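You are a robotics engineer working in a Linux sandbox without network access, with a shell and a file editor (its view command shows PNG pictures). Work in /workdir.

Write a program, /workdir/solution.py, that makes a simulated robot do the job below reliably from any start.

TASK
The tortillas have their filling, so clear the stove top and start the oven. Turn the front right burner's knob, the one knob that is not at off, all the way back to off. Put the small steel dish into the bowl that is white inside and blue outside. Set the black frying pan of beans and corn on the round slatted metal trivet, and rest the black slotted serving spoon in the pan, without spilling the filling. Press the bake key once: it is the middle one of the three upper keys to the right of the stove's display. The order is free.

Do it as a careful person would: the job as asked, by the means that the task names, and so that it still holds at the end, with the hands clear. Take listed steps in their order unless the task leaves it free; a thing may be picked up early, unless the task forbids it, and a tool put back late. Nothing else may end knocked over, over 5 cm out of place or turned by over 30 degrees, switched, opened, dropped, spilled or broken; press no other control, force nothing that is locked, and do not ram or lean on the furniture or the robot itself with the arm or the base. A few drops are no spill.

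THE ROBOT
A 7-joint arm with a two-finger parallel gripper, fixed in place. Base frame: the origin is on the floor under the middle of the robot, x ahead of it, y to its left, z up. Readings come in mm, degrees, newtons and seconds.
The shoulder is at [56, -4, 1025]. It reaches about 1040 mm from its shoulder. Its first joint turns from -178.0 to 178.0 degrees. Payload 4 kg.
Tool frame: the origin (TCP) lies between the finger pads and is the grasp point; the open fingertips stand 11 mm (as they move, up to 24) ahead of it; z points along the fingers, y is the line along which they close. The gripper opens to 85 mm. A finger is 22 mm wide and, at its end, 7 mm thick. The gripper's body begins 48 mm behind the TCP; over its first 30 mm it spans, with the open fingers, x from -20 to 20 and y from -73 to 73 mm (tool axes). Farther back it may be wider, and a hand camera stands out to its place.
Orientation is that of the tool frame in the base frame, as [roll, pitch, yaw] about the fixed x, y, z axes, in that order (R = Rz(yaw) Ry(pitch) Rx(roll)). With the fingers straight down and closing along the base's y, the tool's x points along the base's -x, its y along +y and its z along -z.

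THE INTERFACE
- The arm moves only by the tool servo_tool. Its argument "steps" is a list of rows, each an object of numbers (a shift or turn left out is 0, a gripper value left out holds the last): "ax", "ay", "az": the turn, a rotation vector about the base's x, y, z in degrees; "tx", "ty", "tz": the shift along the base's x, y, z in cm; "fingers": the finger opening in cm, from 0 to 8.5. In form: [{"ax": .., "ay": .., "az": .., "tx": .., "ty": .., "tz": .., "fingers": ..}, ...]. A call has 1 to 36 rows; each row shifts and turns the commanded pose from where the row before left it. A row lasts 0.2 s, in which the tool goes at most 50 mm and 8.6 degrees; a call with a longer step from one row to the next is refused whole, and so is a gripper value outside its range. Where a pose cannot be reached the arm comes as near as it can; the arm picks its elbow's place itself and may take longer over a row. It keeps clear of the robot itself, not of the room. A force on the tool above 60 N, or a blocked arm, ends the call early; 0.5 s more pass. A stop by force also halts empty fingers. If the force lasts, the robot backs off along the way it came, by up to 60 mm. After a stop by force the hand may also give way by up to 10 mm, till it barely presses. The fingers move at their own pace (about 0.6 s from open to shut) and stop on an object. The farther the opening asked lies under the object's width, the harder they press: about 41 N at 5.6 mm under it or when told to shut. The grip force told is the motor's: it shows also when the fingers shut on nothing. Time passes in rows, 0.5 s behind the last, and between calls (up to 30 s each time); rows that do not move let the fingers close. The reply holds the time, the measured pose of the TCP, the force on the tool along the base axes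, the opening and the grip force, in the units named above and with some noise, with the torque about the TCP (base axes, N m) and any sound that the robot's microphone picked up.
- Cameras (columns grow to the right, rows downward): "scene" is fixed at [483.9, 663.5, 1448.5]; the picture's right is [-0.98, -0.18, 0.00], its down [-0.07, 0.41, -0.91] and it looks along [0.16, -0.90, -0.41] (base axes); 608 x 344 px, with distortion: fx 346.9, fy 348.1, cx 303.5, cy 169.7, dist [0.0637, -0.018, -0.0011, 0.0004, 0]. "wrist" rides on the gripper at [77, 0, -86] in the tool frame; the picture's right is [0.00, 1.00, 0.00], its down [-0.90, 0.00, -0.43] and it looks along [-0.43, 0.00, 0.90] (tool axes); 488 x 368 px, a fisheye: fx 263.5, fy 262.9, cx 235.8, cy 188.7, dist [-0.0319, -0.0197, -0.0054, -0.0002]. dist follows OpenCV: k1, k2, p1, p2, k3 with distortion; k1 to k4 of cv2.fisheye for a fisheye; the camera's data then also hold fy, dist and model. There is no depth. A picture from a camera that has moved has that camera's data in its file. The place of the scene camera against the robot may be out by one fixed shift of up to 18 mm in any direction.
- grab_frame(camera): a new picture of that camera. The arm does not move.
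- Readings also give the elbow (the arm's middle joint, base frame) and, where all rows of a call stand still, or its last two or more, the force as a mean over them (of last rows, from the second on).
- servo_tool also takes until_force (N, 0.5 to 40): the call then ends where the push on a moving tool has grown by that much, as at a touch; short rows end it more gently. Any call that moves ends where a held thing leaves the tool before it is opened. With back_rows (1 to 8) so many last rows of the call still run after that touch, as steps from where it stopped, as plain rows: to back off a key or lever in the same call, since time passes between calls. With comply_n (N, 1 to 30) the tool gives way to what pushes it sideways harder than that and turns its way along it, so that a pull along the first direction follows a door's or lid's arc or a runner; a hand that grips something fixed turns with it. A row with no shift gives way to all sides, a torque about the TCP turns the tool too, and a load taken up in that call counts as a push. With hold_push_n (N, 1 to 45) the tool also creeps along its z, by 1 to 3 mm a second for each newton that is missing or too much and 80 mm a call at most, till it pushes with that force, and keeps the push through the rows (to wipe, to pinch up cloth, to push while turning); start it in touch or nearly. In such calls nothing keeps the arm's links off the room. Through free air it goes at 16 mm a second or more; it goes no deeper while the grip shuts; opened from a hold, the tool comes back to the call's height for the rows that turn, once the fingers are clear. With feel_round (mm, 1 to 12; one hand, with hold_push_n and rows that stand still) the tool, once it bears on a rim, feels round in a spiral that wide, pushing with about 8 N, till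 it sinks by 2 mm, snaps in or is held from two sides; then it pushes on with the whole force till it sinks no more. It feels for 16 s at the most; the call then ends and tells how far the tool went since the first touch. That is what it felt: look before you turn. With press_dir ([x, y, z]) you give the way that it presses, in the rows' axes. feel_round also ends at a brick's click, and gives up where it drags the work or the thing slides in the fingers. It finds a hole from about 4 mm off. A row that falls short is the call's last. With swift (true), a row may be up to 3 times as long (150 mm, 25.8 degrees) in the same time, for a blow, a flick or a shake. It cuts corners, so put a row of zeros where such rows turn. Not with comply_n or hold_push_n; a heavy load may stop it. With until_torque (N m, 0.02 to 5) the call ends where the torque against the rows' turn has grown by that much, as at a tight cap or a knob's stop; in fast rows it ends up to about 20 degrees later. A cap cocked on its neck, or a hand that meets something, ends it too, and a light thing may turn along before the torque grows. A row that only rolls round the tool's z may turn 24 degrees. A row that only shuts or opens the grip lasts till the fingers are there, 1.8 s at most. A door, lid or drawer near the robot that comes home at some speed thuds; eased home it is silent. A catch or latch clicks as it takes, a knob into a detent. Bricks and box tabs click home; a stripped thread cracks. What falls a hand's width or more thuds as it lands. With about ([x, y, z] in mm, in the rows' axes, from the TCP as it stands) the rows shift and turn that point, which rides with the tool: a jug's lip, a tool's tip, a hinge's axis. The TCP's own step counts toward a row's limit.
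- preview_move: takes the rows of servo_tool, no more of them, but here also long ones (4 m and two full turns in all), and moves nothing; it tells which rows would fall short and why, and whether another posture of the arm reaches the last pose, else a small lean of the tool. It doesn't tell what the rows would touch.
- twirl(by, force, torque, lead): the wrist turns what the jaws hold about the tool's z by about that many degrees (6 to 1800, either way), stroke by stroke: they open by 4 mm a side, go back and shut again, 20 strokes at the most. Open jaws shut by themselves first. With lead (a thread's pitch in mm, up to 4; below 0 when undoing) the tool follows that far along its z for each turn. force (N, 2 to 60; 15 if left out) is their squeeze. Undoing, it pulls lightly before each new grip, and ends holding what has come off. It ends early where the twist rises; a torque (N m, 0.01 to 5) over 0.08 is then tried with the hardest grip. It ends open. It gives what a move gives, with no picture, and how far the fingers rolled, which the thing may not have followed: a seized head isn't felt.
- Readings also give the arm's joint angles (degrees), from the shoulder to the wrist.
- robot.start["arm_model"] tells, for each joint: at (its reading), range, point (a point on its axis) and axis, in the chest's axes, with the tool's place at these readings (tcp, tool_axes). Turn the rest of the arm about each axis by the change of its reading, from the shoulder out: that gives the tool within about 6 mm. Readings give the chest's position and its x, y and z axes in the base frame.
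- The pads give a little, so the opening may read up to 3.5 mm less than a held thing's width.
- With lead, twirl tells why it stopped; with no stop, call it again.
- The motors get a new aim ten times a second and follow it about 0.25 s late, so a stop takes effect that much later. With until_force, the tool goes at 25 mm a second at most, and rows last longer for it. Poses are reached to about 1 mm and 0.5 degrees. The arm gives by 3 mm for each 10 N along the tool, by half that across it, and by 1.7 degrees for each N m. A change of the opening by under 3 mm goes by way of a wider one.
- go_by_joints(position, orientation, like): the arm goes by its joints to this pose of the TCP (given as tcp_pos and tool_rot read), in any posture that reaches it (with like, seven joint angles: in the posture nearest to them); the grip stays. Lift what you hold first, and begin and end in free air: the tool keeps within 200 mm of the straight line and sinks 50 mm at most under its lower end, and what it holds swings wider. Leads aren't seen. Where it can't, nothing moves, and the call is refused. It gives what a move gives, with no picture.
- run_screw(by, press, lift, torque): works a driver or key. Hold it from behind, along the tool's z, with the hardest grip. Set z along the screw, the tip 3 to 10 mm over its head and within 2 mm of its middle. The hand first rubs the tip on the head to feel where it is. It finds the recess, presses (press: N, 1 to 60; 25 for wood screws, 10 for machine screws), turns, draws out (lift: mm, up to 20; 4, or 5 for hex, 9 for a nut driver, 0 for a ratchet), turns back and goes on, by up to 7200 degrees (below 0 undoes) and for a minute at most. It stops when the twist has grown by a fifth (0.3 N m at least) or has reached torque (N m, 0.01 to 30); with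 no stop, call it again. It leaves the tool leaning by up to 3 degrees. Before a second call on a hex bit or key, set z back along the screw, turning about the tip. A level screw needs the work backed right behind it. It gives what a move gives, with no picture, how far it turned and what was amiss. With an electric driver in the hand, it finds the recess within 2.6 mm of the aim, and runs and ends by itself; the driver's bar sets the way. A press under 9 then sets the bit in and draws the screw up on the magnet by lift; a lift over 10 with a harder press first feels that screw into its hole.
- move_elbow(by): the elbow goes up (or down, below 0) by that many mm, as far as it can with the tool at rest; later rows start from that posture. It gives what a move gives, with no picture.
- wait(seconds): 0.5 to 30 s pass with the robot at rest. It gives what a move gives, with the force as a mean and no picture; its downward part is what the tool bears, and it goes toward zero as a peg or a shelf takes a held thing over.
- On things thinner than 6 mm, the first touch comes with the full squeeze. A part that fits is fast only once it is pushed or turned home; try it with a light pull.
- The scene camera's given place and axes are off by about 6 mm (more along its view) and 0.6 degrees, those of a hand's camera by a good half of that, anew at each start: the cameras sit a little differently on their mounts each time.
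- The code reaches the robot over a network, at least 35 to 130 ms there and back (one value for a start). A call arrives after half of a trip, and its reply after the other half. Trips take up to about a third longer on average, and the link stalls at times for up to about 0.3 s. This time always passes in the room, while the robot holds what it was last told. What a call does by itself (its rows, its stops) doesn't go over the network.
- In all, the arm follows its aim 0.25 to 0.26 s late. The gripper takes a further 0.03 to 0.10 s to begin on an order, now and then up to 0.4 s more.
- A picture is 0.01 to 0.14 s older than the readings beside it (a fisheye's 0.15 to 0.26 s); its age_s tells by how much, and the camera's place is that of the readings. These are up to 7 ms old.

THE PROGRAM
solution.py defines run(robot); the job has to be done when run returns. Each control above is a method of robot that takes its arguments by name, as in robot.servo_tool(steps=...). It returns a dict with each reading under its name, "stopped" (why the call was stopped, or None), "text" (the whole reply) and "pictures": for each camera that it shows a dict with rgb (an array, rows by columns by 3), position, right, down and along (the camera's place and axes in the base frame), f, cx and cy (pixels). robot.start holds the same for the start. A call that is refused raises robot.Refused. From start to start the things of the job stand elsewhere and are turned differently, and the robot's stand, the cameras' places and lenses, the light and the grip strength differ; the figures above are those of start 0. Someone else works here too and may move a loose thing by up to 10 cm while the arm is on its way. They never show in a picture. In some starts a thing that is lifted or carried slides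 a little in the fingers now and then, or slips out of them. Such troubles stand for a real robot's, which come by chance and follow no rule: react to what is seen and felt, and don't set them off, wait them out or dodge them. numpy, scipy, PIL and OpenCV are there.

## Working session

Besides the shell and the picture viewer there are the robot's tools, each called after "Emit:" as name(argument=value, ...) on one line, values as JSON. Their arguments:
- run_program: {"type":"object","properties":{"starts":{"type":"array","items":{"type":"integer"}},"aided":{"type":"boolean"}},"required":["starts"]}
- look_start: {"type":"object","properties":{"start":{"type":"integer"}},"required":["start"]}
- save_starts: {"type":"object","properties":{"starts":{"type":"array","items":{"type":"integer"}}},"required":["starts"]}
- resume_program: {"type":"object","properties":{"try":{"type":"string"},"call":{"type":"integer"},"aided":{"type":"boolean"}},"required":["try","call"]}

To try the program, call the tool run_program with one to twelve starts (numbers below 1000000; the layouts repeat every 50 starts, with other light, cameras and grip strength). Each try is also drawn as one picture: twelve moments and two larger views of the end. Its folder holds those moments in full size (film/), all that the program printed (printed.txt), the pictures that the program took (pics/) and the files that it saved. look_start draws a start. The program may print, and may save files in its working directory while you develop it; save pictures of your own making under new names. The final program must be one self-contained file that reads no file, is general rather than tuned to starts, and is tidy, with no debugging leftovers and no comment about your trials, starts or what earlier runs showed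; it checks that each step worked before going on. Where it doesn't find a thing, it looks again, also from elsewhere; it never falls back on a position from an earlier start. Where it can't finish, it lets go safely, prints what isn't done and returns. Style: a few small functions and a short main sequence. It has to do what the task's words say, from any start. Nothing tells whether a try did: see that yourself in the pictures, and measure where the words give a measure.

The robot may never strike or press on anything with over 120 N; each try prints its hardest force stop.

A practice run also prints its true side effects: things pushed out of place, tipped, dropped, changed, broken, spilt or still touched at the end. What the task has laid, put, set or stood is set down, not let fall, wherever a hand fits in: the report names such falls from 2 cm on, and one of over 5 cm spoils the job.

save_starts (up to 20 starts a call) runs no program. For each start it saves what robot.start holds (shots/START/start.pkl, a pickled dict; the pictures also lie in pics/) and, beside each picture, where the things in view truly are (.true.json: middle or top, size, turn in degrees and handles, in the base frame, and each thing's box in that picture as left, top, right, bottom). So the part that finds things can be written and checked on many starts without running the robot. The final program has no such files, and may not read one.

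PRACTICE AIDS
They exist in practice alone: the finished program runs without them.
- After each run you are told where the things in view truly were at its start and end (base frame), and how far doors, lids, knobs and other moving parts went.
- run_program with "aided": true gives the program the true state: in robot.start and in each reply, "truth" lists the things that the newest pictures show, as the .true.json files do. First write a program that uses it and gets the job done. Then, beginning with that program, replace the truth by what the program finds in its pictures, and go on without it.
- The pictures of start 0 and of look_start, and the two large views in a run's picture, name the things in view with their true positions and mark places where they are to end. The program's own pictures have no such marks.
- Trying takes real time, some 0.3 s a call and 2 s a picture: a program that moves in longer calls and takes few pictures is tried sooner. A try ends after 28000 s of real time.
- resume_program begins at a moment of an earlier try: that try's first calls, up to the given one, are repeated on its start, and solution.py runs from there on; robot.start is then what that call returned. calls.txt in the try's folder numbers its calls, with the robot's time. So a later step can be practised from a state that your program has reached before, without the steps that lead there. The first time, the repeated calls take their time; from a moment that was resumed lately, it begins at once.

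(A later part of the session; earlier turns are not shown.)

```bash
cd /workdir; cat src/a_core.py
```

```text
"""Clear the stove top and start the oven.

Lengths are in mm and angles in degrees; poses are 4 x 4 matrices. Once the stove is found, all
places are in the kitchen frame: its origin is on the floor under the front right knob, x points
into the stove, y to the left and z up.
"""
import itertools
from collections import Counter

import cv2
import numpy as np
from scipy.ndimage import map_coordinates
from scipy.spatial import cKDTree
from scipy.spatial.transform import Rotation

X, Y, Z = np.eye(3)
CAMERA = np.array([77.0, 0.0, -86.0])       # the wrist camera in the tool frame
CAMERA_TILT = 25.5
JOINT_TORQUES = np.array([35, 35, 35, 35, 8.1, 8.1, 8.1])      # N m that each joint can hold
COUNTER_Z, STOVE_Z, GRATE_Z = 915.0, 912.0, 946.0
NOTHING = np.zeros((0, 4))

# What stands in the kitchen, as boxes: x from, x to, y from, y to, z from, z to.
FURNITURE = np.array([
    [-122, 700, -2500, -120, 0, COUNTER_Z],
    [12, 700, -112, 625, 0, STOVE_Z],
    [-75, 12, -100, 610, 500, 792],         # oven handle and towel
    [-20, 12, 53, 540, 812, 864],           # the other knobs
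    [56, 530, -66, 180, 900, GRATE_Z],
    [10, 515, 305, 620, 940, 975],          # baking sheet
    [56, 530, 330, 575, 900, GRATE_Z],
    [570, 700, -112, 625, 900, 1085],       # back panel
    [588, 700, -112, 625, 1085, 1205],
    [333, 400, -427, -287, 900, 1108],      # bag of cheese
    [400, 700, -545, -335, 900, 1115],      # toaster
    [385, 700, -810, -585, 900, 1345],      # blender
    [480, 700, -295, -150, 900, 1105],      # knife block
    [340, 700, -2500, -130, 1340, 2200],    # wall cupboards
    [680, 900, -2500, 2000, 0, 2500],       # wall
], float)


class Trouble(Exception):
    """A step did not work out."""


# ---------------------------------------------------------------- geometry

def unit(v):
    return np.asarray(v, float) / np.linalg.norm(v, axis=-1, keepdims=True)


def heading(azimuth):
    a = np.radians(azimuth)
    return np.stack([np.cos(a), np.sin(a), np.zeros_like(a)], -1)


def azimuth_of(v):
    return np.degrees(np.arctan2(v[1], v[0]))


def wrap(angle):
    return (angle + 180) % 360 - 180


def shift(offset):
    pose = np.eye(4)
    pose[:3, 3] = offset
    return pose


def turn(axis, angle):
    pose = np.eye(4)
    pose[:3, :3] = Rotation.from_rotvec(unit(axis) * angle, degrees=True).as_matrix()
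    return pose


def standing(place, azimuth):
    """The pose of a thing at that place, turned about the vertical."""
    return shift(place) @ turn(Z, azimuth)


def pointing(place, azimuth, tilt, roll=0.0):
    """A tool pose: fingers down, then swung up by tilt toward azimuth. At roll 0 the camera is on top."""
    return standing(place, azimuth) @ turn(Y, -tilt) @ turn(X, 180) @ turn(Z, roll)


def apply(pose, points):
    return np.asarray(points, float) @ np.swapaxes(pose[..., :3, :3], -1, -2) + pose[..., None, :3, 3].reshape(
        pose.shape[:-2] + (1,) * (pose.ndim > 2) + (3,))


def difference(a, b):
    """The shift and the rotation vector that lead from pose a to pose b."""
    spin = Rotation.from_matrix(b[..., :3, :3] @ np.swapaxes(a[..., :3, :3], -1, -2))
    return b[..., :3, 3] - a[..., :3, 3], spin.as_rotvec(degrees=True)


def between(a, b, step, angle):
    """Evenly spaced poses after a, up to b. Both may be stacks of poses."""
    offset, spin = difference(a, b)
    count = int(np.ceil(max(np.linalg.norm(offset, axis=-1).max() / step,
                            np.linalg.norm(spin, axis=-1).max() / angle, 1e-3)))
    poses = []
    for part in np.arange(1, count + 1) / count:
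        pose = a.copy()
        pose[..., :3, :3] = Rotation.from_rotvec(spin * part, degrees=True).as_matrix() @ a[..., :3, :3]
        pose[..., :3, 3] += offset * part
        poses.append(pose)
    return poses


def ring(radius, z, count=48):
    return heading(np.arange(count) * 360 / count) * radius + z * Z


def shell(profile, spacing=6.0):
    """Points on a round vessel, from its (radius, height) profile."""
    rings = [ring(r, z, int(2 * np.pi * r / spacing) + 1)
             for a, b in zip(profile, profile[1:])
             for r, z in np.linspace(a, b, int(np.hypot(*np.subtract(a, b)) / spacing) + 2)]
    return np.vstack(rings)


def surfaces(balls):
    """Points on each of the balls (x, y, z, radius)."""
    directions = unit([d for d in itertools.product((-1, 0, 1), repeat=3) if any(d)])
    return balls[:, None, :3] + balls[:, None, 3:] * directions


def tip_reach(opening):
    """How far the fingertips stand ahead of the TCP."""
    return np.sqrt(57.5 ** 2 - (opening / 2 - 5.7) ** 2) - 33


def hand_balls(opening):
    """Balls (x, y, z, radius) in the tool frame that fill out the hand."""
    half, tip = opening / 2, tip_reach(opening)
    side = [[7, half + 4, tip - 4, 4], [-7, half + 4, tip - 4, 4], [6, half + 5, tip - 17, 6],
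            [-6, half + 5, tip - 17, 6], [0, half + 8, tip - 32, 12], [0, half + 21, tip - 50, 12],
            [0, half / 2 + 43, tip - 68, 11], [0, 60, -70, 12], [9, half / 2 + 9, -45, 11],
            [-9, half / 2 + 9, -45, 11], [0, 6, -92, 42], [55, 25, -165, 25]]
    middle = [[0, 0, -118, 40], [0, 0, -165, 46], [0, 0, -215, 46], [0, 0, -265, 46],
              [80, 0, -94, 25], [55, 0, -125, 20]]
    return np.vstack([side, np.multiply(side, [1, -1, 1, 1]), middle])


def finger_balls(opening):
    """Those that show in the wrist camera's pictures, with a margin."""
    balls = hand_balls(opening)
    return np.vstack([balls[(balls[:, 0] < 20) & (balls[:, 2] > -100)], [0, 0, -70, 28]]) + [0, 0, 0, 5]


# ---------------------------------------------------------------- the arm

class Arm:
    """The robot, with a model of its joints and of what is around it."""

    def __init__(self, robot):
        self.robot, self.reading = robot, robot.start
        self.to_base = np.eye(4)
        self.boxes = np.array([[100.0, 2000, -2000, 2000, 0, 1060]])    # kept clear till the stove is found
        self.things = {}                                                # name: points on its surface
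        self.held = NOTHING                                             # balls that ride with the tool
        self.way_out = []                                               # poses that lead back to free air
        self.taken_from = None                                          # the poses over and at a held thing's old place
        self.seen = {}                                                  # name: pose when last seen
        self.misses = Counter()                                         # name: how often a pinch has missed it
        self.spoon_in_pan = None                                        # the spoon's pose in the pan's frame
        self.key_touched = False
        self.camera_error = np.zeros(3)
        self.aim = self.pose
        model = robot.start["arm_model"]
        chest = shift(robot.start["chest position"])
        chest[:3, :3] = np.transpose(robot.start["chest axes"])
        self.rest_angles, self.limits = np.array(model["at"]), np.array(model["range"])
        self.pivots = apply(chest, model["point"])
        self.axes = unit(np.array(model["axis"]) @ chest[:3, :3].T)
        self.rest_pose = shift(model["tcp"])
        self.rest_pose[:3, :3] = Rotation.from_matrix(np.transpose(model["tool_axes"])).as_matrix()
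        self.rest_pose = chest @ self.rest_pose

    def work_in(self, kitchen):
        """From now on use the frame whose pose in the present frame is given."""
        self.to_base = self.to_base @ kitchen
        self.aim = np.linalg.inv(kitchen) @ self.aim
        self.boxes, self.seen = FURNITURE, {}

    @property
    def pose(self):
        pose = shift(self.reading["tcp_pos"])
        pose[:3, :3] = Rotation.from_euler("xyz", self.reading["tool_rot"], degrees=True).as_matrix()
        return np.linalg.inv(self.to_base) @ pose

    @property
    def angles(self):
        return np.array(self.reading["joint angles"], float)

    @property
    def opening(self):
        return self.reading["gripper_width"]

    @property
    def shoulder(self):
        return apply(np.linalg.inv(self.to_base), self.pivots[1])

    def forget(self, *names):
        for name in names:
            self.things.pop(name, None)

    def bearing(self, place):
        return azimuth_of(np.asarray(place) - self.shoulder)

    # -------- kinematics and planning

    def forward(self, angles):
        """Tool poses, joint places and joint axes for a stack of postures."""
        chain = np.tile(np.linalg.inv(self.to_base), (len(angles), 1, 1))
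        places, axes = [], []
        for pivot, axis, change in zip(self.pivots, self.axes, (angles - self.rest_angles).T):
            places.append(chain[:, :3, :3] @ pivot + chain[:, :3, 3])
            axes.append(chain[:, :3, :3] @ axis)
            chain[:, :3, :3] = chain[:, :3, :3] @ Rotation.from_rotvec(np.outer(change, axis), degrees=True).as_matrix()
            chain[:, :3, 3] = places[-1] - chain[:, :3, :3] @ pivot
        return chain @ self.rest_pose, np.stack(places, 1), np.stack(axes, 1)

    def inverse(self, goals, angles, rounds):
        """Postures near the given ones that reach the goals, and by how much they miss them."""
        for _ in range(rounds):
            poses, places, axes = self.forward(angles)
            offset, spin = difference(poses, goals)
            error = np.hstack([offset / 300, np.radians(spin)])
            jacobian = np.concatenate([np.cross(axes, poses[:, None, :3, 3] - places) / 300, axes], 2)
            square = jacobian.transpose(0, 2, 1) @ jacobian + 5e-4 * np.eye(6)
            change = np.degrees(jacobian @ np.linalg.solve(square, error[..., None]))[..., 0]
            change /= np.maximum(1, np.abs(change).max(1, keepdims=True) / 25)
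            angles = np.clip(angles + change, self.limits[:, 0] + 1, self.limits[:, 1] - 1)
        return angles, 300 * np.linalg.norm(error, axis=1)

    def gaps(self, centres, radii):
        """How far balls are from the furniture and from the loose things."""
        gap = np.full(centres.shape[:-1], 60.0) + radii
        for box in self.boxes:
            out = np.maximum(box[0::2] - centres, centres - box[1::2])
            gap = np.minimum(gap, np.linalg.norm(np.maximum(out, 0), axis=-1) + np.minimum(out.max(-1), 0))
        if self.things:
            tree = cKDTree(np.vstack(list(self.things.values())))
            gap = np.minimum(gap, tree.query(centres, distance_upper_bound=90)[0])
        return gap - radii

    def hand_gaps(self, poses, balls):
        return self.gaps(apply(poses, balls[:, :3]), balls[:, 3])

    def arm_gaps(self, angles, balls):
        """The gaps of the forearm to the room, and of the hand to the robot's own column."""
        poses, places, _ = self.forward(angles)
        forearm = np.linspace(places[:, 3], places[:, 5], 5, axis=1)
        spots = np.concatenate([apply(poses, balls[:, :3]), forearm[:, -1:]], 1) - self.shoulder
        spots[..., 2] = np.maximum(spots[..., 2] - 30, 0)
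        own = np.linalg.norm(spots, axis=-1) - np.append(balls[:, 3], 46) - 65
        return np.hstack([self.gaps(forearm, 60.0), own.min(1, keepdims=True)])

    def effort(self, angles, burden):
        """The largest share of a joint's strength that holds the arm and a burden (x, y, z on the tool, N)."""
        poses, places, axes = self.forward(angles)
        weights = [(places[:, [1, 3]].mean(1), 23, 3), (places[:, [3, 5]].mean(1), 16, 5),
                   (apply(poses, [-155 * Z])[:, 0], 23, 7), (apply(poses, [burden[:3]])[:, 0], burden[3], 7)]
        torques = sum((np.cross(centre[:, None] - places, weight * Z) * axes).sum(2) * (np.arange(7) < joints)
                      for centre, weight, joints in weights)
        return (np.abs(torques) / 1000 / JOINT_TORQUES).max(1)

    @staticmethod
    def crowding(gaps):
        """A cost that rises steeply as gaps close."""
        return np.exp(-np.maximum(gaps, -60) / 6).sum(-1)

    def plan(self, paths, opening, costs=0.0, held=NOTHING, burdens=None, touching=0):
        """Choose among paths (lists of poses) the one that the arm follows best.

        held are balls that ride with the tool, burdens what it bears at each pose of a path.
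        The last so many stations as touching tells need only be within reach, not in free air.
        Returns the path's number and the posture in which to begin it.
        """
        balls = np.vstack([hand_balls(opening), held])
        legs = np.swapaxes(paths, 0, 1)
        burdens = np.zeros((len(legs), 4)) if burdens is None else burdens
        stations = [(legs[0], burdens[0])]
        for a, b, burden in zip(legs, legs[1:], burdens[1:]):
            stations += [(poses, burden) for poses in between(a, b, 35, 10)]
        gaps = np.min([self.hand_gaps(poses, balls) for poses, _ in stations[:len(stations) - touching]], 0)
        costs = costs + 10 * self.crowding(gaps)
        order = [i for i in np.argsort(costs) if gaps[i].min() > -2]
        best = (np.inf, None, None)
        for first in range(0, len(order), 30):
            if costs[order[first]] + 30 > best[0]:
                break
            seeds = self.seeds(legs[0][order[first]], bool(np.any(burdens)))
            found = self.best_posture(order[first:first + 30], seeds, stations, costs, balls)
            best = min(best, found, key=lambda choice: choice[0])
        if best[1] is None:
            raise Trouble("the arm finds no free way there")
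        return best[1], best[2]

    def seeds(self, pose, laden):
        """Postures to search from. For a load, the elbow may lie out to the side, which spares the wrist."""
        ahead = azimuth_of(apply(self.to_base, pose[:3, 3]) - self.pivots[0])
        arms = [(0, 30, 0, 80), (-35, 30, -35, 80), (35, 30, 35, 80)] + [(-70, 70, -80, 120), (70, 70, 80, 120)] * laden
        return [self.angles] + [[ahead + a1, a2, a3, a4, a5, a6, a7] for a1, a2, a3, a4 in arms
                                for a5, a6 in ((0, 60), (0, -50), (-70, 60), (70, 60)) for a7 in (-110, 0, 110)]

    def best_posture(self, numbers, seeds, stations, costs, balls):
        """Follow the numbered paths from several postures; gives the best cost, number and posture."""
        number = np.repeat(numbers, len(seeds))
        start, miss = self.inverse(stations[0][0][number], np.tile(seeds, (len(numbers), 1)), 25)
        number, start = number[miss < 2], start[miss < 2]
        angles, strain = start, np.zeros(len(start))
        for poses, burden in stations:
            if not len(number):
                break
            reached, miss = self.inverse(poses[number], angles, 5)
            gaps, effort = self.arm_gaps(reached, balls), self.effort(reached, burden)
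            room = np.minimum(reached - self.limits[:, 0], self.limits[:, 1] - reached)
            jump = np.abs(reached - angles).max(1)
            strain = np.maximum(strain, 10 * self.crowding(gaps) + 60 * np.exp(-room / 8).sum(1)
                                + 600 * np.maximum(effort - 0.9, 0) + np.maximum(jump - 15, 0)
                                + np.maximum(-10 - reached[:, 1], 0) + 0.2 * np.abs(reached[:, 2])
                                + 8 * (reached[:, 5] < 10))
            good = (miss < 2) & (gaps.min(1) > 0) & (effort < 0.99)
            number, start, angles, strain = number[good], start[good], reached[good], strain[good]
        if not len(number):
            return np.inf, None, None
        total = costs[number] + strain + 0.05 * np.abs(start - self.angles).max(1)
        return total.min(), number[total.argmin()], start[total.argmin()]

    def joint_path(self, goal, balls):
        """Postures from the present one to the goal, with a detour where the straight way is tight."""
        start = self.angles
        detours = np.random.default_rng(0).normal(size=(120, 7)) * [15, 20, 15, 20, 20, 30, 15]
        detours[0] = 0
        part = np.linspace(0, 1, 25)[:, None, None]
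        ways = start + part * (goal - start) + np.sqrt(np.sin(np.pi * part).clip(0)) * detours
        ways = np.clip(ways, self.limits[:, 0], self.limits[:, 1])
        gaps = np.array([np.hstack([self.hand_gaps(self.forward(angles)[0], balls), self.arm_gaps(angles, balls)])
                         for angles in ways[1:-1]])
        tools = np.array([self.forward(angles)[0][:, :3, 3] for angles in ways])
        length = np.linalg.norm(np.diff(tools, axis=0), axis=2).sum(0)
        best = np.argmin(self.crowding(gaps - 25).sum(0) + 0.03 * np.linalg.norm(detours, axis=1) + 0.01 * length)
        if gaps[:, best].min() < 0:
            raise Trouble("the arm finds no free way there")
        return ways[:, best]

    # -------- moving

    def travel(self, pose, posture):
        """Go through free air to a pose, arriving in the given posture."""
        way = self.joint_path(posture, np.vstack([hand_balls(self.opening), self.held]))
        poses, last = [*self.forward(way[:-1])[0], pose], 0
        for number, angles in enumerate(way):
            if number == len(way) - 1 or (np.abs(angles - way[last]).max() > 28 and np.abs(angles - posture).max() > 10):
                try:
                    self.go_by_joints(poses[number], angles)
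                except self.robot.Refused:
                    self.move(*poses[last + 1:number + 1])
                last = number

    def go_by_joints(self, pose, posture):
        goal = self.to_base @ pose
        self.reading = self.robot.go_by_joints(
            position=goal[:3, 3].tolist(), like=posture.tolist(),
            orientation=Rotation.from_matrix(goal[:3, :3]).as_euler("xyz", degrees=True).tolist())
        self.aim = self.pose if self.reading["stopped"] else pose
        if self.reading["stopped"]:
            raise Trouble(f"a move was stopped: {self.reading['stopped']}")

    def begin(self, paths, opening, costs=0.0):
        """Choose one of the paths, go to its first pose and return its number."""
        number, posture = self.plan(paths, opening, costs, self.held)
        self.travel(paths[number][0], posture)
        return number

    def servo(self, **orders):
        try:
            self.reading = self.robot.servo_tool(**orders)
        except self.robot.Refused as refusal:
            self.load()
            self.aim = self.pose
            raise Trouble(f"a move was refused: {refusal}") from None

    def move(self, *goals, step=30.0, angle=6.0, touch=None):
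        """Go in straight lines through the goals. With touch (N), stop at one and return True."""
        rows, last = [], self.aim
        for goal in goals:
            for pose in between(last, goal, step, angle):
                offset, spin = difference(self.to_base @ last, self.to_base @ pose)
                rows.append(dict(zip(("tx", "ty", "tz", "ax", "ay", "az"), np.append(offset / 10, spin).tolist())))
                last = pose
        for first in range(0, len(rows), 36):
            self.servo(steps=rows[first:first + 36], **({"until_force": touch} if touch else {}))
            stopped = self.reading["stopped"]
            if stopped or "out of reach" in self.reading["text"]:
                self.aim = self.pose
                if touch and stopped and "as much as was asked" in stopped:
                    return True
                raise Trouble(f"a move was stopped: {stopped or 'out of reach'}")
        self.aim = last
        return False

    def press(self, direction, force):
        """Creep forward till the tool pushes with that force. Returns the sounds heard."""
        self.servo(steps=[{"tx": 0}] * 9, hold_push_n=force, press_dir=(self.to_base[:3, :3] @ direction).tolist())
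        self.aim = self.pose
        return self.reading.get("heard", "")

    def grip(self, opening):
        self.servo(steps=[{"fingers": opening / 10}])

    def load(self):
        """The mean force and moment on the resting tool."""
        self.reading = self.robot.wait(seconds=0.6)
        spin = self.to_base[:3, :3]
        return np.array(self.reading["force"]) @ spin, np.array(self.reading["moment"]) @ spin

    # -------- looking

    def picture(self):
        """What the wrist camera sees past the fingers and what they hold."""
        view = self.view("wrist")
        view.position += self.pose[:3, :3] @ self.camera_error
        for points in surfaces(np.vstack([finger_balls(self.opening), self.held])):
            view.hide(apply(self.pose, points))
        return view

    def view(self, camera, frame=np.eye(4)):
        return View(self.robot.grab_frame(camera=camera)["pictures"][camera], np.linalg.inv(self.to_base @ frame))
```

```bash
cd /workdir; cat src/c_steps.py
```

```text
# ---------------------------------------------------------------- looking for things

# For each thing: how it is spotted, from how far and at what slant, and the places to look over.
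SEARCHES = {
    "pan": (spot_pan, 380, 0, [[170, 0], [30, -350], [100, -600]]),
    "bowl": (spot_bowl, 300, 40, [[80, -620], [100, -820], [100, -380]]),
    "dish": (spot_dish, 250, 0, [[400, 250], [170, 240], [200, -130], [100, -400], [100, -650]]),
    "spoon": (spot_spoon, 330, 0, [[200, -470], [60, -350], [150, -700], [300, 150]]),
    "trivet": (spot_trivet, 300, 0, [[30, -370], [60, -600], [200, -280]]),
}


def face(arm, place, distance, slant=0, swing=0):
    """Turn the wrist camera on a place, as nearly from that distance and slant as the arm allows."""
    sight = turn(Y, 8 - CAMERA_TILT)[:3, 2]
    options = list(itertools.product((1, 0.85, 1.2), (-25, 0, 25), range(0, 61, 10), (0, 180)))
    poses = [pointing(place, arm.bearing(place) + side, lean + (CAMERA_TILT - 8) * (1 if roll == 0 else -1), roll)
             @ shift(-CAMERA - part * distance * sight) for part, side, lean, roll in options]
    costs = [abs(lean - slant) + 3 * max(slant - lean, 0) + 0.1 * abs(side - swing) + 30 * abs(part - 1)
             for part, side, lean, _ in options]
    arm.begin([[pose] for pose in poses], 85, np.array(costs))


def sighting(arm, name, near, reach):
    """The thing's pose in a new picture, or None."""
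    view = arm.picture()
    for other, points in arm.things.items():
        if not other.startswith(name):
            view.hide(points)
    return SEARCHES[name][0](view, near, reach)


def find(arm, name):
    """Look where the thing was last seen, then over the likely places. Gives its pose as seen from close by."""
    _, distance, slant, places = SEARCHES[name]
    looks = [(np.append(place, COUNTER_Z), 1.3 * distance) for place in places]
    if name in arm.seen:
        looks.insert(0, (arm.seen[name][:3, 3], distance))
    for (lean, swing), (place, away) in itertools.product(((0, 0), (20, 25)), looks):
        for _ in range(3):
            face(arm, place + 30 * Z, away, slant + lean, swing)
            pose = sighting(arm, name, place, 0.9 * away)
            if pose is None:
                break
            if away == distance and np.linalg.norm(pose[:2, 3] - place[:2]) < 30:
                note(arm, name, pose)
                return pose
            place, away = pose[:3, 3], distance
    raise Trouble(f"the {name} is not to be seen")


def note(arm, name, pose):
    """Remember where a thing is, and keep clear of it if it stands tall."""
    arm.seen[name] = pose
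    if name == "bowl":
        arm.things["bowl"] = apply(pose, shell(BOWL, 4))
    if name == "pan":
        arm.things["pan"] = apply(pose, shell(PAN, 8))
        arm.things["pan handle"] = apply(pose, np.vstack(surfaces(HANDLE)))
        if arm.spoon_in_pan is not None:
            arm.things["pan spoon"] = apply(pose @ arm.spoon_in_pan, np.vstack(surfaces(SPOON)))


def check_same_place(name, before, now, slack=15):
    if now is not None and np.linalg.norm(now[:2, 3] - before[:2, 3]) > slack:
        raise Trouble(f"the {name} has been moved")


def check_unmoved(arm, name, elsewhere=None):
    """A last look from where the hand is, or from elsewhere if that shows nothing."""
    here, before = arm.aim, arm.seen[name]
    now = sighting(arm, name, before[:3, 3], 120)
    if now is None and elsewhere is not None:
        arm.move(elsewhere)
        now = sighting(arm, name, before[:3, 3], 120)
        arm.move(here, touch=6)
    check_same_place(name, before, now)


# ---------------------------------------------------------------- the kitchen

def find_stove(arm):
    """Look ahead and to both sides till the stove is made out; from then on work in its frame."""
    for tilt, azimuth in itertools.product((20, 5), (0, 30, -30)):
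        arm.begin([[pointing(arm.shoulder + reach * heading(azimuth) + 300 * Z, azimuth, tilt, 180)]
                   for reach in (220, 270)], 85, np.array([0, 5]))
        stove = spot_stove(arm.picture())
        if stove is not None:
            return arm.work_in(stove)
    raise Trouble("the stove is not to be seen")


def calibrate_camera(arm):
    """Tell how the wrist camera sits on its mount, from the fingertips seen against the counter."""
    find(arm, "pan")
    arm.grip(50)
    fits = []
    for y, slant in ((-250, 0), (-400, 0), (-650, 20), (-750, 40)):
        face(arm, [130, y, COUNTER_Z], 280, slant)
        fits.append(measure_fingers(arm.view("wrist", arm.pose), arm.opening))
    offsets, scores = np.split(np.array(fits), [3], axis=1)
    if scores.max() < 0.35:
        raise Trouble("the fingertips are not to be seen")
    arm.camera_error = -np.median(offsets[scores[:, 0] > 0.85 * scores.max()], 0)


def survey_kitchen(arm):
    for slant, y in itertools.product((10, 30), (0, -100, 100)):
        face(arm, [150, y, STOVE_Z], 500, slant)
        stove = measure_stove(arm.picture())
        if stove is not None:
            return arm.work_in(stove)
    raise Trouble("the edges of the stove are not to be seen")


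# ---------------------------------------------------------------- taking and putting

def approach(grasp, gap, aside=0.0):
    """The path of a grasp: over the thing, before it, next to it, at it; then eased aside and lifted."""
    near = grasp @ shift(-gap * Z)
    return [shift(90 * Z) @ near, near @ shift(-60 * Z), near, grasp,
            shift(aside + 6 * Z) @ grasp, shift(aside + 100 * Z) @ grasp]


def pinch(arm, grasp):
    """Go in and shut the fingers. Returns whether they hold something."""
    if arm.move(grasp, touch=6) and np.linalg.norm(arm.aim[:3, 3] - grasp[:3, 3]) > 11:
        return False
    arm.grip(0)
    return arm.opening > 1.5


def pick(arm, name, paths, costs, opening):
    """Take a thing along the best of the paths, after a miss along another. Returns that path's number."""
    if arm.misses[name]:
        costs = costs + np.random.default_rng(arm.misses[name]).uniform(0, 25, len(costs))
    arm.grip(opening)
    number = arm.begin(paths, opening, costs)
    over, before, near, grasp, eased, lifted = paths[number]
    arm.way_out = [before, over]
    arm.move(before)
    if arm.move(near, touch=6):
        raise Trouble("the fingers met something on the way down")
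    check_unmoved(arm, name, before)
    if not pinch(arm, grasp):
        arm.misses[name] += 1
        arm.grip(opening)
        raise Trouble(f"the fingers missed the {name}")
    arm.way_out, arm.taken_from = [], (lifted, shift(-6 * Z) @ eased)
    arm.move(eased, lifted, step=15)
    check_grip(arm)
    return number


def riding(in_hand, balls):
    """A held thing's balls in the tool frame."""
    return np.c_[apply(in_hand, balls[:, :3]), balls[:, 3]]


def check_grip(arm):
    if arm.opening < 1.5:
        arm.taken_from, arm.held = None, NOTHING
        raise Trouble("the fingers are empty")


def put(arm, over, rest, opening, slack, early=20):
    """Lower the held thing from over its place till it rests, let go and draw back."""
    arm.way_out = [over]
    if arm.move(shift(-slack * Z) @ rest, touch=2.5) and arm.aim[2, 3] > rest[2, 3] + early:
        raise Trouble("something is in the way below")
    arm.grip(opening)
    arm.way_out, arm.taken_from, arm.held = [], None, NOTHING
    arm.move(arm.aim @ shift(-25 * Z), step=10)
    arm.move(over)


def withdraw(arm):
    """Get the hand into free air, and put back what it still holds."""
    way, arm.way_out = arm.way_out, []
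    arm.move(*way)
    if arm.taken_from is not None and arm.opening > 1.5:
        over, grasp = arm.taken_from
        arm.travel(over, arm.plan([[over, grasp]], arm.opening)[1])
        put(arm, over, grasp, arm.opening + 15, 3, np.inf)
    arm.taken_from, arm.held = None, NOTHING


# ---------------------------------------------------------------- the knob

def at_knob(knob, tilt, right, up, back=0.0):
    """Fingers down before the knob, their tips offset from the middle of its bar; higher up, farther out."""
    out = np.interp(up, [8, 60, 190], [3, 25, 35]) + back
    return pointing(knob - right * Y + up * KNOB_UP - out * X, 0, tilt, 180) @ shift([14, 0, -24])


def find_knob(arm, tilt):
    """The knob's place and how far it is turned from off."""
    arm.move(at_knob(KNOB, tilt, 0, 60))
    arm.grip(56)
    for right, up in ((0, 60), (0, 45), (10, 80), (-10, 80)):
        arm.move(at_knob(KNOB, tilt, right, up))
        found = spot_knob(arm.picture())
        if found is not None:
            return found
    raise Trouble("the knob is not to be seen")


def push_knob(arm, knob, tilt, angle):
    """Push the right end of the bar down with the shut fingers."""
    arc = [at_knob(knob, tilt, 7.5 + 14 * np.cos(a) + 6 * np.sin(a), 6 * np.cos(a) - 14 * np.sin(a))
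           for a in np.radians(np.linspace(max(80 - angle, 0), 75, 6))]
    arm.grip(0)
    arm.move(at_knob(knob, tilt, 21, 40), shift(8 * KNOB_UP) @ arc[0])
    arm.move(*arc, touch=15)
    arm.move(at_knob(knob, tilt, 20, 0, 4), at_knob(knob, tilt, 20, 40))


def pinch_knob(arm, knob, tilt):
    """Shut the fingers on the bar, which sets it upright."""
    arm.move(at_knob(knob, tilt, 0, 40))
    arm.move(at_knob(knob, tilt, 0, 8, 3), at_knob(knob, tilt, 0, -14), touch=8)
    arm.grip(7)
    arm.load()
    arm.grip(56)
    arm.move(at_knob(knob, tilt, 0, -12, 6), at_knob(knob, tilt, 0, 40), step=10)


def turn_knob_off(arm):
    find(arm, "pan")
    tilts = np.array([4, 8, 12, 16, 20])
    paths = [[at_knob(KNOB, tilt, 0, up) for up in (190, 60, 8, -14)] for tilt in tilts]
    number = arm.begin(paths, 50, 2 * tilts)
    arm.way_out, tilt, pinched = paths[number][1::-1], tilts[number], False
    for _ in range(6):
        knob, angle = find_knob(arm, tilt)
        if pinched and angle < 3.5:
            return withdraw(arm)
        pinched = angle < 28
        if pinched:
            pinch_knob(arm, knob, tilt)
        else:
            push_knob(arm, knob, tilt, angle)
    raise Trouble("the knob is not at off")


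# ---------------------------------------------------------------- the dish

def rim_pinch(side, lean, flare=28):
    """A tool pose in the dish's frame that pinches its rim, leaning along the wall, camera up."""
    return (turn(Z, side) @ shift([-DISH_R, 0, DISH_H]) @ turn(Y, -flare) @ turn(X, lean) @ turn(X, 180)
            @ turn(Z, -90 * np.sign(lean)) @ shift(-13 * Z))


def pick_dish(arm, dish):
    """Pinch the dish's rim and lift it. Returns the dish's pose in the tool frame."""
    asides = np.vstack([0 * Z, ring(12, 0, 8)])                 # out from under the baking sheet's rim
    aside = asides[arm.gaps(dish[:3, 3] + asides + 55 * Z, 0.0).round().argmax()]
    options = list(itertools.product(range(-180, 180, 10), (-50, -42, -35, 35, 42, 50), (28, 18)))
    paths = [approach(dish @ rim_pinch(*option), 40, aside) for option in options]
    costs = np.array([abs(abs(lean) - 42) + 2 * (28 - flare) for _, lean, flare in options])
    side, lean, _ = options[pick(arm, "dish", paths, costs, 22)]
    in_hand = np.linalg.inv(rim_pinch(side, lean))
    arm.held = riding(in_hand, np.c_[ring(DISH_R - 12, DISH_H / 2, 8), np.full(8, 16)])
    return in_hand


def ways_into_bowl(arm, bowl, in_hand):
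    """Paths that bring the held dish down into the bowl, and what each costs."""
    centre, wall = bowl[:3, 3], np.array(BOWL, float)
    points = apply(in_hand, shell(DISH, 10))
    paths, costs = [], []
    for swing, tilt, roll in itertools.product((-15, 0, 15), range(25, 65, 5), range(-50, 51, 10)):
        pose = pointing([0, 0, 0], arm.bearing(centre) + swing, tilt, roll)
        slope = np.degrees(np.arccos((pose @ in_hand)[2, 2]))
        for ahead in (0, 8) if slope < 36 else ():
            centred = shift(ahead * heading(arm.bearing(centre)) - apply(pose @ in_hand, DISH_H / 2 * Z)) @ pose
            spots = apply(centred, points)
            height = (np.interp(np.hypot(spots[:, 0], spots[:, 1]), *wall.T) - spots[:, 2]).max()
            for spare in (0, 8, 16):
                paths.append([shift(centre + (height + up) * Z) @ centred for up in (120, spare)])
                costs.append(2 * (height + 2 * spare) + 0.5 * slope)
    return paths, np.array(costs)


def dish_is_in_bowl(arm):
    bowl = find(arm, "bowl")
    face(arm, bowl[:3, 3] + 30 * Z, 280)
    return shows_dish(arm.picture(), bowl)


def dish_into_bowl(arm):
    if dish_is_in_bowl(arm):
        return
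    find(arm, "pan")
    in_hand = pick_dish(arm, find(arm, "dish"))
    paths, costs = ways_into_bowl(arm, find(arm, "bowl"), in_hand)
    number, posture = arm.plan(paths, 10, costs)
    over, rest = paths[number]
    arm.travel(over, posture)
    check_grip(arm)
    put(arm, over, rest, 16, 4)
    if not dish_is_in_bowl(arm):
        raise Trouble("the dish is not in the bowl")


# ---------------------------------------------------------------- the spoon

SPOON_GRIPS = SPOON[[0, 1, 2, 4, 5, 6], :3]         # places that stay clear of the pan's rim
SPOON_BALANCE_X = -10.0
SPOON_AT_REST = shift([35, 0, 22]) @ turn(Y, 4) @ shift([-SPOON_HEAD_X, 0, SPOON_AXIS_Z])     # head on the filling


def pick_spoon(arm, spoon):
    """Pinch the spoon as near its balance as there is room, and lift it. Returns its pose in the tool frame."""
    level = standing(spoon[:3, 3], azimuth_of(spoon[:3, 0]))
    if arm.misses["spoon"] % 2:                     # it may lie the other way up than it seems
        spoon = spoon @ turn(X, 180)
    grasps, costs = [], []
    for along, across, roll in itertools.product(range(-50, 51, 10), range(-40, 41, 8), (0, 180)):
        facing = standing([0, 0, 0], azimuth_of(spoon[:3, 0])) @ turn(X, across) @ pointing([0, 0, 0], 0, along, roll)
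        for grip, back in itertools.product(SPOON_GRIPS, (14, 20)):
            grasps.append(shift(apply(spoon, grip)) @ facing @ shift(-back * Z))
            costs.append(0.3 * abs(along) + 1.5 * abs(across) + 10 * back + 0.6 * abs(grip[0] - SPOON_BALANCE_X))
    number = pick(arm, "spoon", [approach(grasp, 50) for grasp in grasps], np.array(costs), 40)
    arm.held = riding(np.linalg.inv(grasps[number]) @ spoon, SPOON)
    return np.linalg.inv(grasps[number]) @ level


def spoon_is_in_pan(arm):
    """Whether its handle sticks out over the rim where it was laid."""
    pan = find(arm, "pan")
    if arm.spoon_in_pan is not None:
        spoon = pan @ arm.spoon_in_pan
        for slant, swing in ((0, 0), (30, 25), (30, -25)):
            face(arm, apply(spoon, SPOON[1, :3]), 280, slant, swing)
            if shows_spoon(arm.picture(), spoon):
                return True
    return False


def spoon_into_pan(arm):
    if spoon_is_in_pan(arm):
        return
    in_hand = pick_spoon(arm, find(arm, "spoon"))
    arm.spoon_in_pan = None
    arm.forget("pan spoon")
    pan, sides = arm.seen["pan"], np.arange(-30, 76, 15)
    rests = [pan @ turn(Z, side) @ SPOON_AT_REST @ np.linalg.inv(in_hand) for side in sides]
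    number, posture = arm.plan([[shift(130 * Z) @ rest, rest] for rest in rests], 25, 0.5 * np.abs(sides - 45))
    over = shift(130 * Z) @ rests[number]
    arm.travel(over, posture)
    check_grip(arm)
    check_unmoved(arm, "pan")
    put(arm, over, rests[number], arm.opening + 13, 18, 25)
    arm.spoon_in_pan = turn(Z, sides[number]) @ SPOON_AT_REST
    if not spoon_is_in_pan(arm):
        raise Trouble("the spoon is not in the pan")


# ---------------------------------------------------------------- the pan

HOOK = np.array([257.0, 0.0, 87.0])          # where the handle is held
HOOKED, LOOSE = 37.0, 62.0                   # rolls of the hand at which it bears the handle and is free of it
GIVE = 5.5                                   # how far the wrist rolls back under the load
PAN_MIDDLE, PAN_WEIGHT = np.array([38.0, 0.0, 25.0]), 16.0


def hook(pan, roll, back=0.0, up=0.0):
    """The open hand lying level across the pan's handle, its fingers rolled up from level by that angle.

    The pan is too heavy for a pinch. Rolled to HOOKED, one finger bears the handle from below and
    the other holds its end down.
    """
    return shift(up * Z) @ pan @ shift(HOOK + (8 - back) * Y) @ turn(Y, -roll) @ pointing([0, 0, 0], 90, 90)


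def carry_poses(pan, goal):
    """The pan's poses on its way, at the height from which it starts or at which it ends."""
    start, end = (shift((max(pan[2, 3], goal[2, 3]) - pose[2, 3]) * Z) @ pose for pose in (pan, goal))
    return [start] + between(start, end, np.linalg.norm(end[:3, 3] - start[:3, 3]) / 5.5 + 1e-3, 361)


def carry_path(pan, goal):
    return ([hook(pan, LOOSE, 45, 90), hook(pan, LOOSE, 45), hook(pan, LOOSE)]
            + [hook(pose, HOOKED, up=35) for pose in carry_poses(pan, goal)]
            + [hook(goal, HOOKED), hook(goal, LOOSE), hook(goal, LOOSE, 42), hook(goal, LOOSE, 42, 90)])


def on_trivet(arm, handle):
    """The pan's pose on the trivet with its handle toward that azimuth, its rim clear of the bowl."""
    centre = arm.seen["trivet"][:3, 3] - 8 * heading(handle)
    if "bowl" in arm.seen:
        away = centre - arm.seen["bowl"][:3, 3]
        centre = centre + np.clip(PAN_R + BOWL_R + 6 - np.linalg.norm(away), 0, 30) * unit(away)
    return standing(centre + TRIVET_H * Z, handle)


def plan_carry(arm, pan, twists):
    """How far to turn the pan where it stands, its pose on the trivet and the posture to begin in."""
    options, paths, costs = [], [], []
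    for twist, handle in itertools.product(twists, range(-170, -60, 5)):
        goal = on_trivet(arm, handle)
        overhang = max(0, FURNITURE[0, 0] - apply(goal, HANDLE[-1, :3])[0])
        options.append((twist, goal))
        paths.append(carry_path(pan @ turn(Z, twist), goal))
        costs.append(abs(twist) + 30 * (twist != 0) + 0.2 * overhang)
    in_hand = np.linalg.inv(hook(np.eye(4), HOOKED))
    burdens = np.outer([0] * 3 + [1] * 8 + [0] * 3, np.append(apply(in_hand, PAN_MIDDLE), PAN_WEIGHT))
    arm.forget("pan", "pan handle", "pan spoon")
    try:
        number, posture = arm.plan(paths, 85, np.array(costs), riding(in_hand, HANDLE[-2:]), burdens)
    finally:
        note(arm, "pan", pan)
    return *options[number], posture


def twist_pan(arm, pan, twist):
    """Turn the pan where it stands, by its handle pinched from above."""
    options = list(itertools.product((0, 15, 30), (0, 180)))
    paths = []
    for tilt, roll in options:
        grasp = shift(HOOK) @ pointing([0, 0, 0], 0, tilt, roll) @ shift(-8 * Z)
        arc = [pan @ turn(Z, part) @ grasp for part in np.linspace(0, twist, 7)]
        paths.append([shift(90 * Z) @ arc[0]] + arc + [shift(90 * Z) @ arc[-1]])
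    arm.grip(65)
    arm.forget("pan handle")
    try:
        number, posture = arm.plan(paths, 65, np.array([tilt for tilt, _ in options]))
    finally:
        note(arm, "pan", pan)
    path = paths[number]
    arm.travel(path[0], posture)
    check_unmoved(arm, "pan")
    try:
        if not pinch(arm, path[1]):
            raise Trouble("the fingers missed the pan's handle")
        arm.move(*path[2:-1], step=10)
    finally:
        arm.grip(65)
        arm.move(shift(90 * Z) @ arm.aim)


def weight_borne(arm):
    return -arm.load()[0][2]


def reach_round_handle(arm, pan, posture):
    arm.grip(85)
    arm.travel(hook(pan, LOOSE, 45, 90), posture)
    arm.way_out = [hook(pan, LOOSE, 45, 90)]
    if arm.move(hook(pan, LOOSE, 45), touch=5):
        raise Trouble("the hand met something on the way down")
    arm.way_out.insert(0, arm.aim)
    check_same_place("pan", pan, spot_grip(arm.picture(), pan))
    if arm.move(hook(pan, LOOSE), touch=5):
        raise Trouble("the fingers met the pan's handle on the way in")
    arm.way_out = []


def set_pan_down(arm, pan):
    """Lower the hooked pan to that pose, ease the hook and draw the hand out."""
    arm.move(hook(pan, HOOKED - GIVE), step=5)
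    arm.move(hook(pan, HOOKED), angle=1)
    arm.move(hook(pan, LOOSE), angle=3)
    for _ in range(3):
        if weight_borne(arm) > 3:
            pan = shift(-6 * Z) @ pan
            arm.move(hook(pan, LOOSE), step=3)
    arm.move(hook(pan, LOOSE, 42), hook(pan, LOOSE, 42, 90), step=15)
    note(arm, "pan", pan)


def carry_pan(arm, pan, goal, posture):
    """Carry the pan to its goal, while the fixed camera watches the trivet. After trouble, bring it back."""
    trivet = arm.seen["trivet"]
    watched = watch_trivet(arm.view("scene"), trivet)
    reach_round_handle(arm, pan, posture)
    rest, way_back = pan, []
    try:
        arm.move(hook(pan, HOOKED), angle=3)
        arm.move(hook(pan, HOOKED - GIVE, up=8), angle=1)
        for pose in carry_poses(pan, goal):
            arm.move(hook(pose, HOOKED - GIVE, up=38), step=12 if way_back else 6, angle=2)
            way_back.insert(0, arm.aim)
            if weight_borne(arm) < 0.6 * PAN_WEIGHT:
                raise Trouble("the pan does not hang in the hand")
            check_same_place("trivet", trivet if watched is None else watched,
                             watch_trivet(arm.view("scene"), trivet), 70 if watched is None else 25)
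        rest, way_back = goal, []
    finally:
        arm.move(*way_back, step=12, angle=2)
        set_pan_down(arm, rest)


def pan_is_on_trivet(arm):
    pan = find(arm, "pan")
    return ("trivet" in arm.seen and pan[2, 3] == TRIVET_Z
            and np.linalg.norm(pan[:2, 3] - on_trivet(arm, azimuth_of(pan[:3, 0]))[:2, 3]) < 25)


def pan_onto_trivet(arm):
    if pan_is_on_trivet(arm):
        return
    find(arm, "trivet")
    twist, goal, posture = plan_carry(arm, arm.seen["pan"], (0, -20, -10, 10, 15, 20, 25, 30, 35, 40))
    if twist:
        twist_pan(arm, arm.seen["pan"], twist)
        find(arm, "pan")
        find(arm, "trivet")
        _, goal, posture = plan_carry(arm, arm.seen["pan"], (0,))
    carry_pan(arm, arm.seen["pan"], goal, posture)
    if not pan_is_on_trivet(arm):
        raise Trouble("the pan is not on the trivet")


# ---------------------------------------------------------------- the key

def at_key(key, gap, swing, tilt, roll):
    """The shut fingers held askew, so that one corner of their tips stands before the key."""
    pose = pointing(key - gap * KEY_AXIS, swing, tilt, roll)
    return pose @ shift(-np.sign(KEY_AXIS @ pose[:3, :3]) * [10.5, 7, 24])


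def find_key(arm, slant):
    arm.grip(50)
    for gap in (45, 70, 100):
        arm.move(at_key(KEY, gap, *slant))
        key = spot_key(arm.picture())
        if key is not None:
            return key[:3, 3]
    raise Trouble("the display is not to be seen")


def press_bake_key(arm):
    if arm.key_touched:
        raise Trouble("the key may have been pressed, and is not pressed again")
    options = list(itertools.product((18, -18, 26, -26), (60, 68), (0, 180)))
    paths = [[at_key(KEY, gap, *slant) for gap in (110, 12, -15)] for slant in options]
    costs = np.array([abs(swing) + tilt + roll / 10 for swing, tilt, roll in options])
    number, posture = arm.plan(paths, 0, costs, touching=1)
    slant = options[number]
    arm.travel(paths[number][0], posture)
    arm.way_out = paths[number][:1]
    key = find_key(arm, slant)
    arm.grip(0)
    arm.move(at_key(key, 9, *slant))
    arm.key_touched = True
    heard = arm.press(KEY_AXIS, 6)
    arm.key_touched = "click" in heard
    arm.move(at_key(key, 25, *slant))
    withdraw(arm)
    if not arm.key_touched:
        raise Trouble("the key did not click")


# ---------------------------------------------------------------- the job

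def attempt(arm, step, tries=6):
    """Do a step, beginning it anew after trouble. Returns whether it is done."""
    for _ in range(tries):
        try:
            withdraw(arm)
            step(arm)
            return True
        except Trouble as trouble:
            print(f"{step.__name__}: {trouble}")
    return False


def run(robot):
    arm = Arm(robot)
    placings = [dish_into_bowl, spoon_into_pan, pan_onto_trivet]
    left = steps = [turn_knob_off, *placings, press_bake_key]
    if all(attempt(arm, step) for step in (find_stove, calibrate_camera, survey_kitchen)):
        left = [step for step in steps if not attempt(arm, step)]
        # Once more: what failed is tried again, and what was placed is checked.
        left = [step for step in steps if step in left + placings and not attempt(arm, step, 2)]
    attempt(arm, withdraw)
    print("Not done: " + ", ".join(step.__name__ for step in left) if left else "All done.")
```

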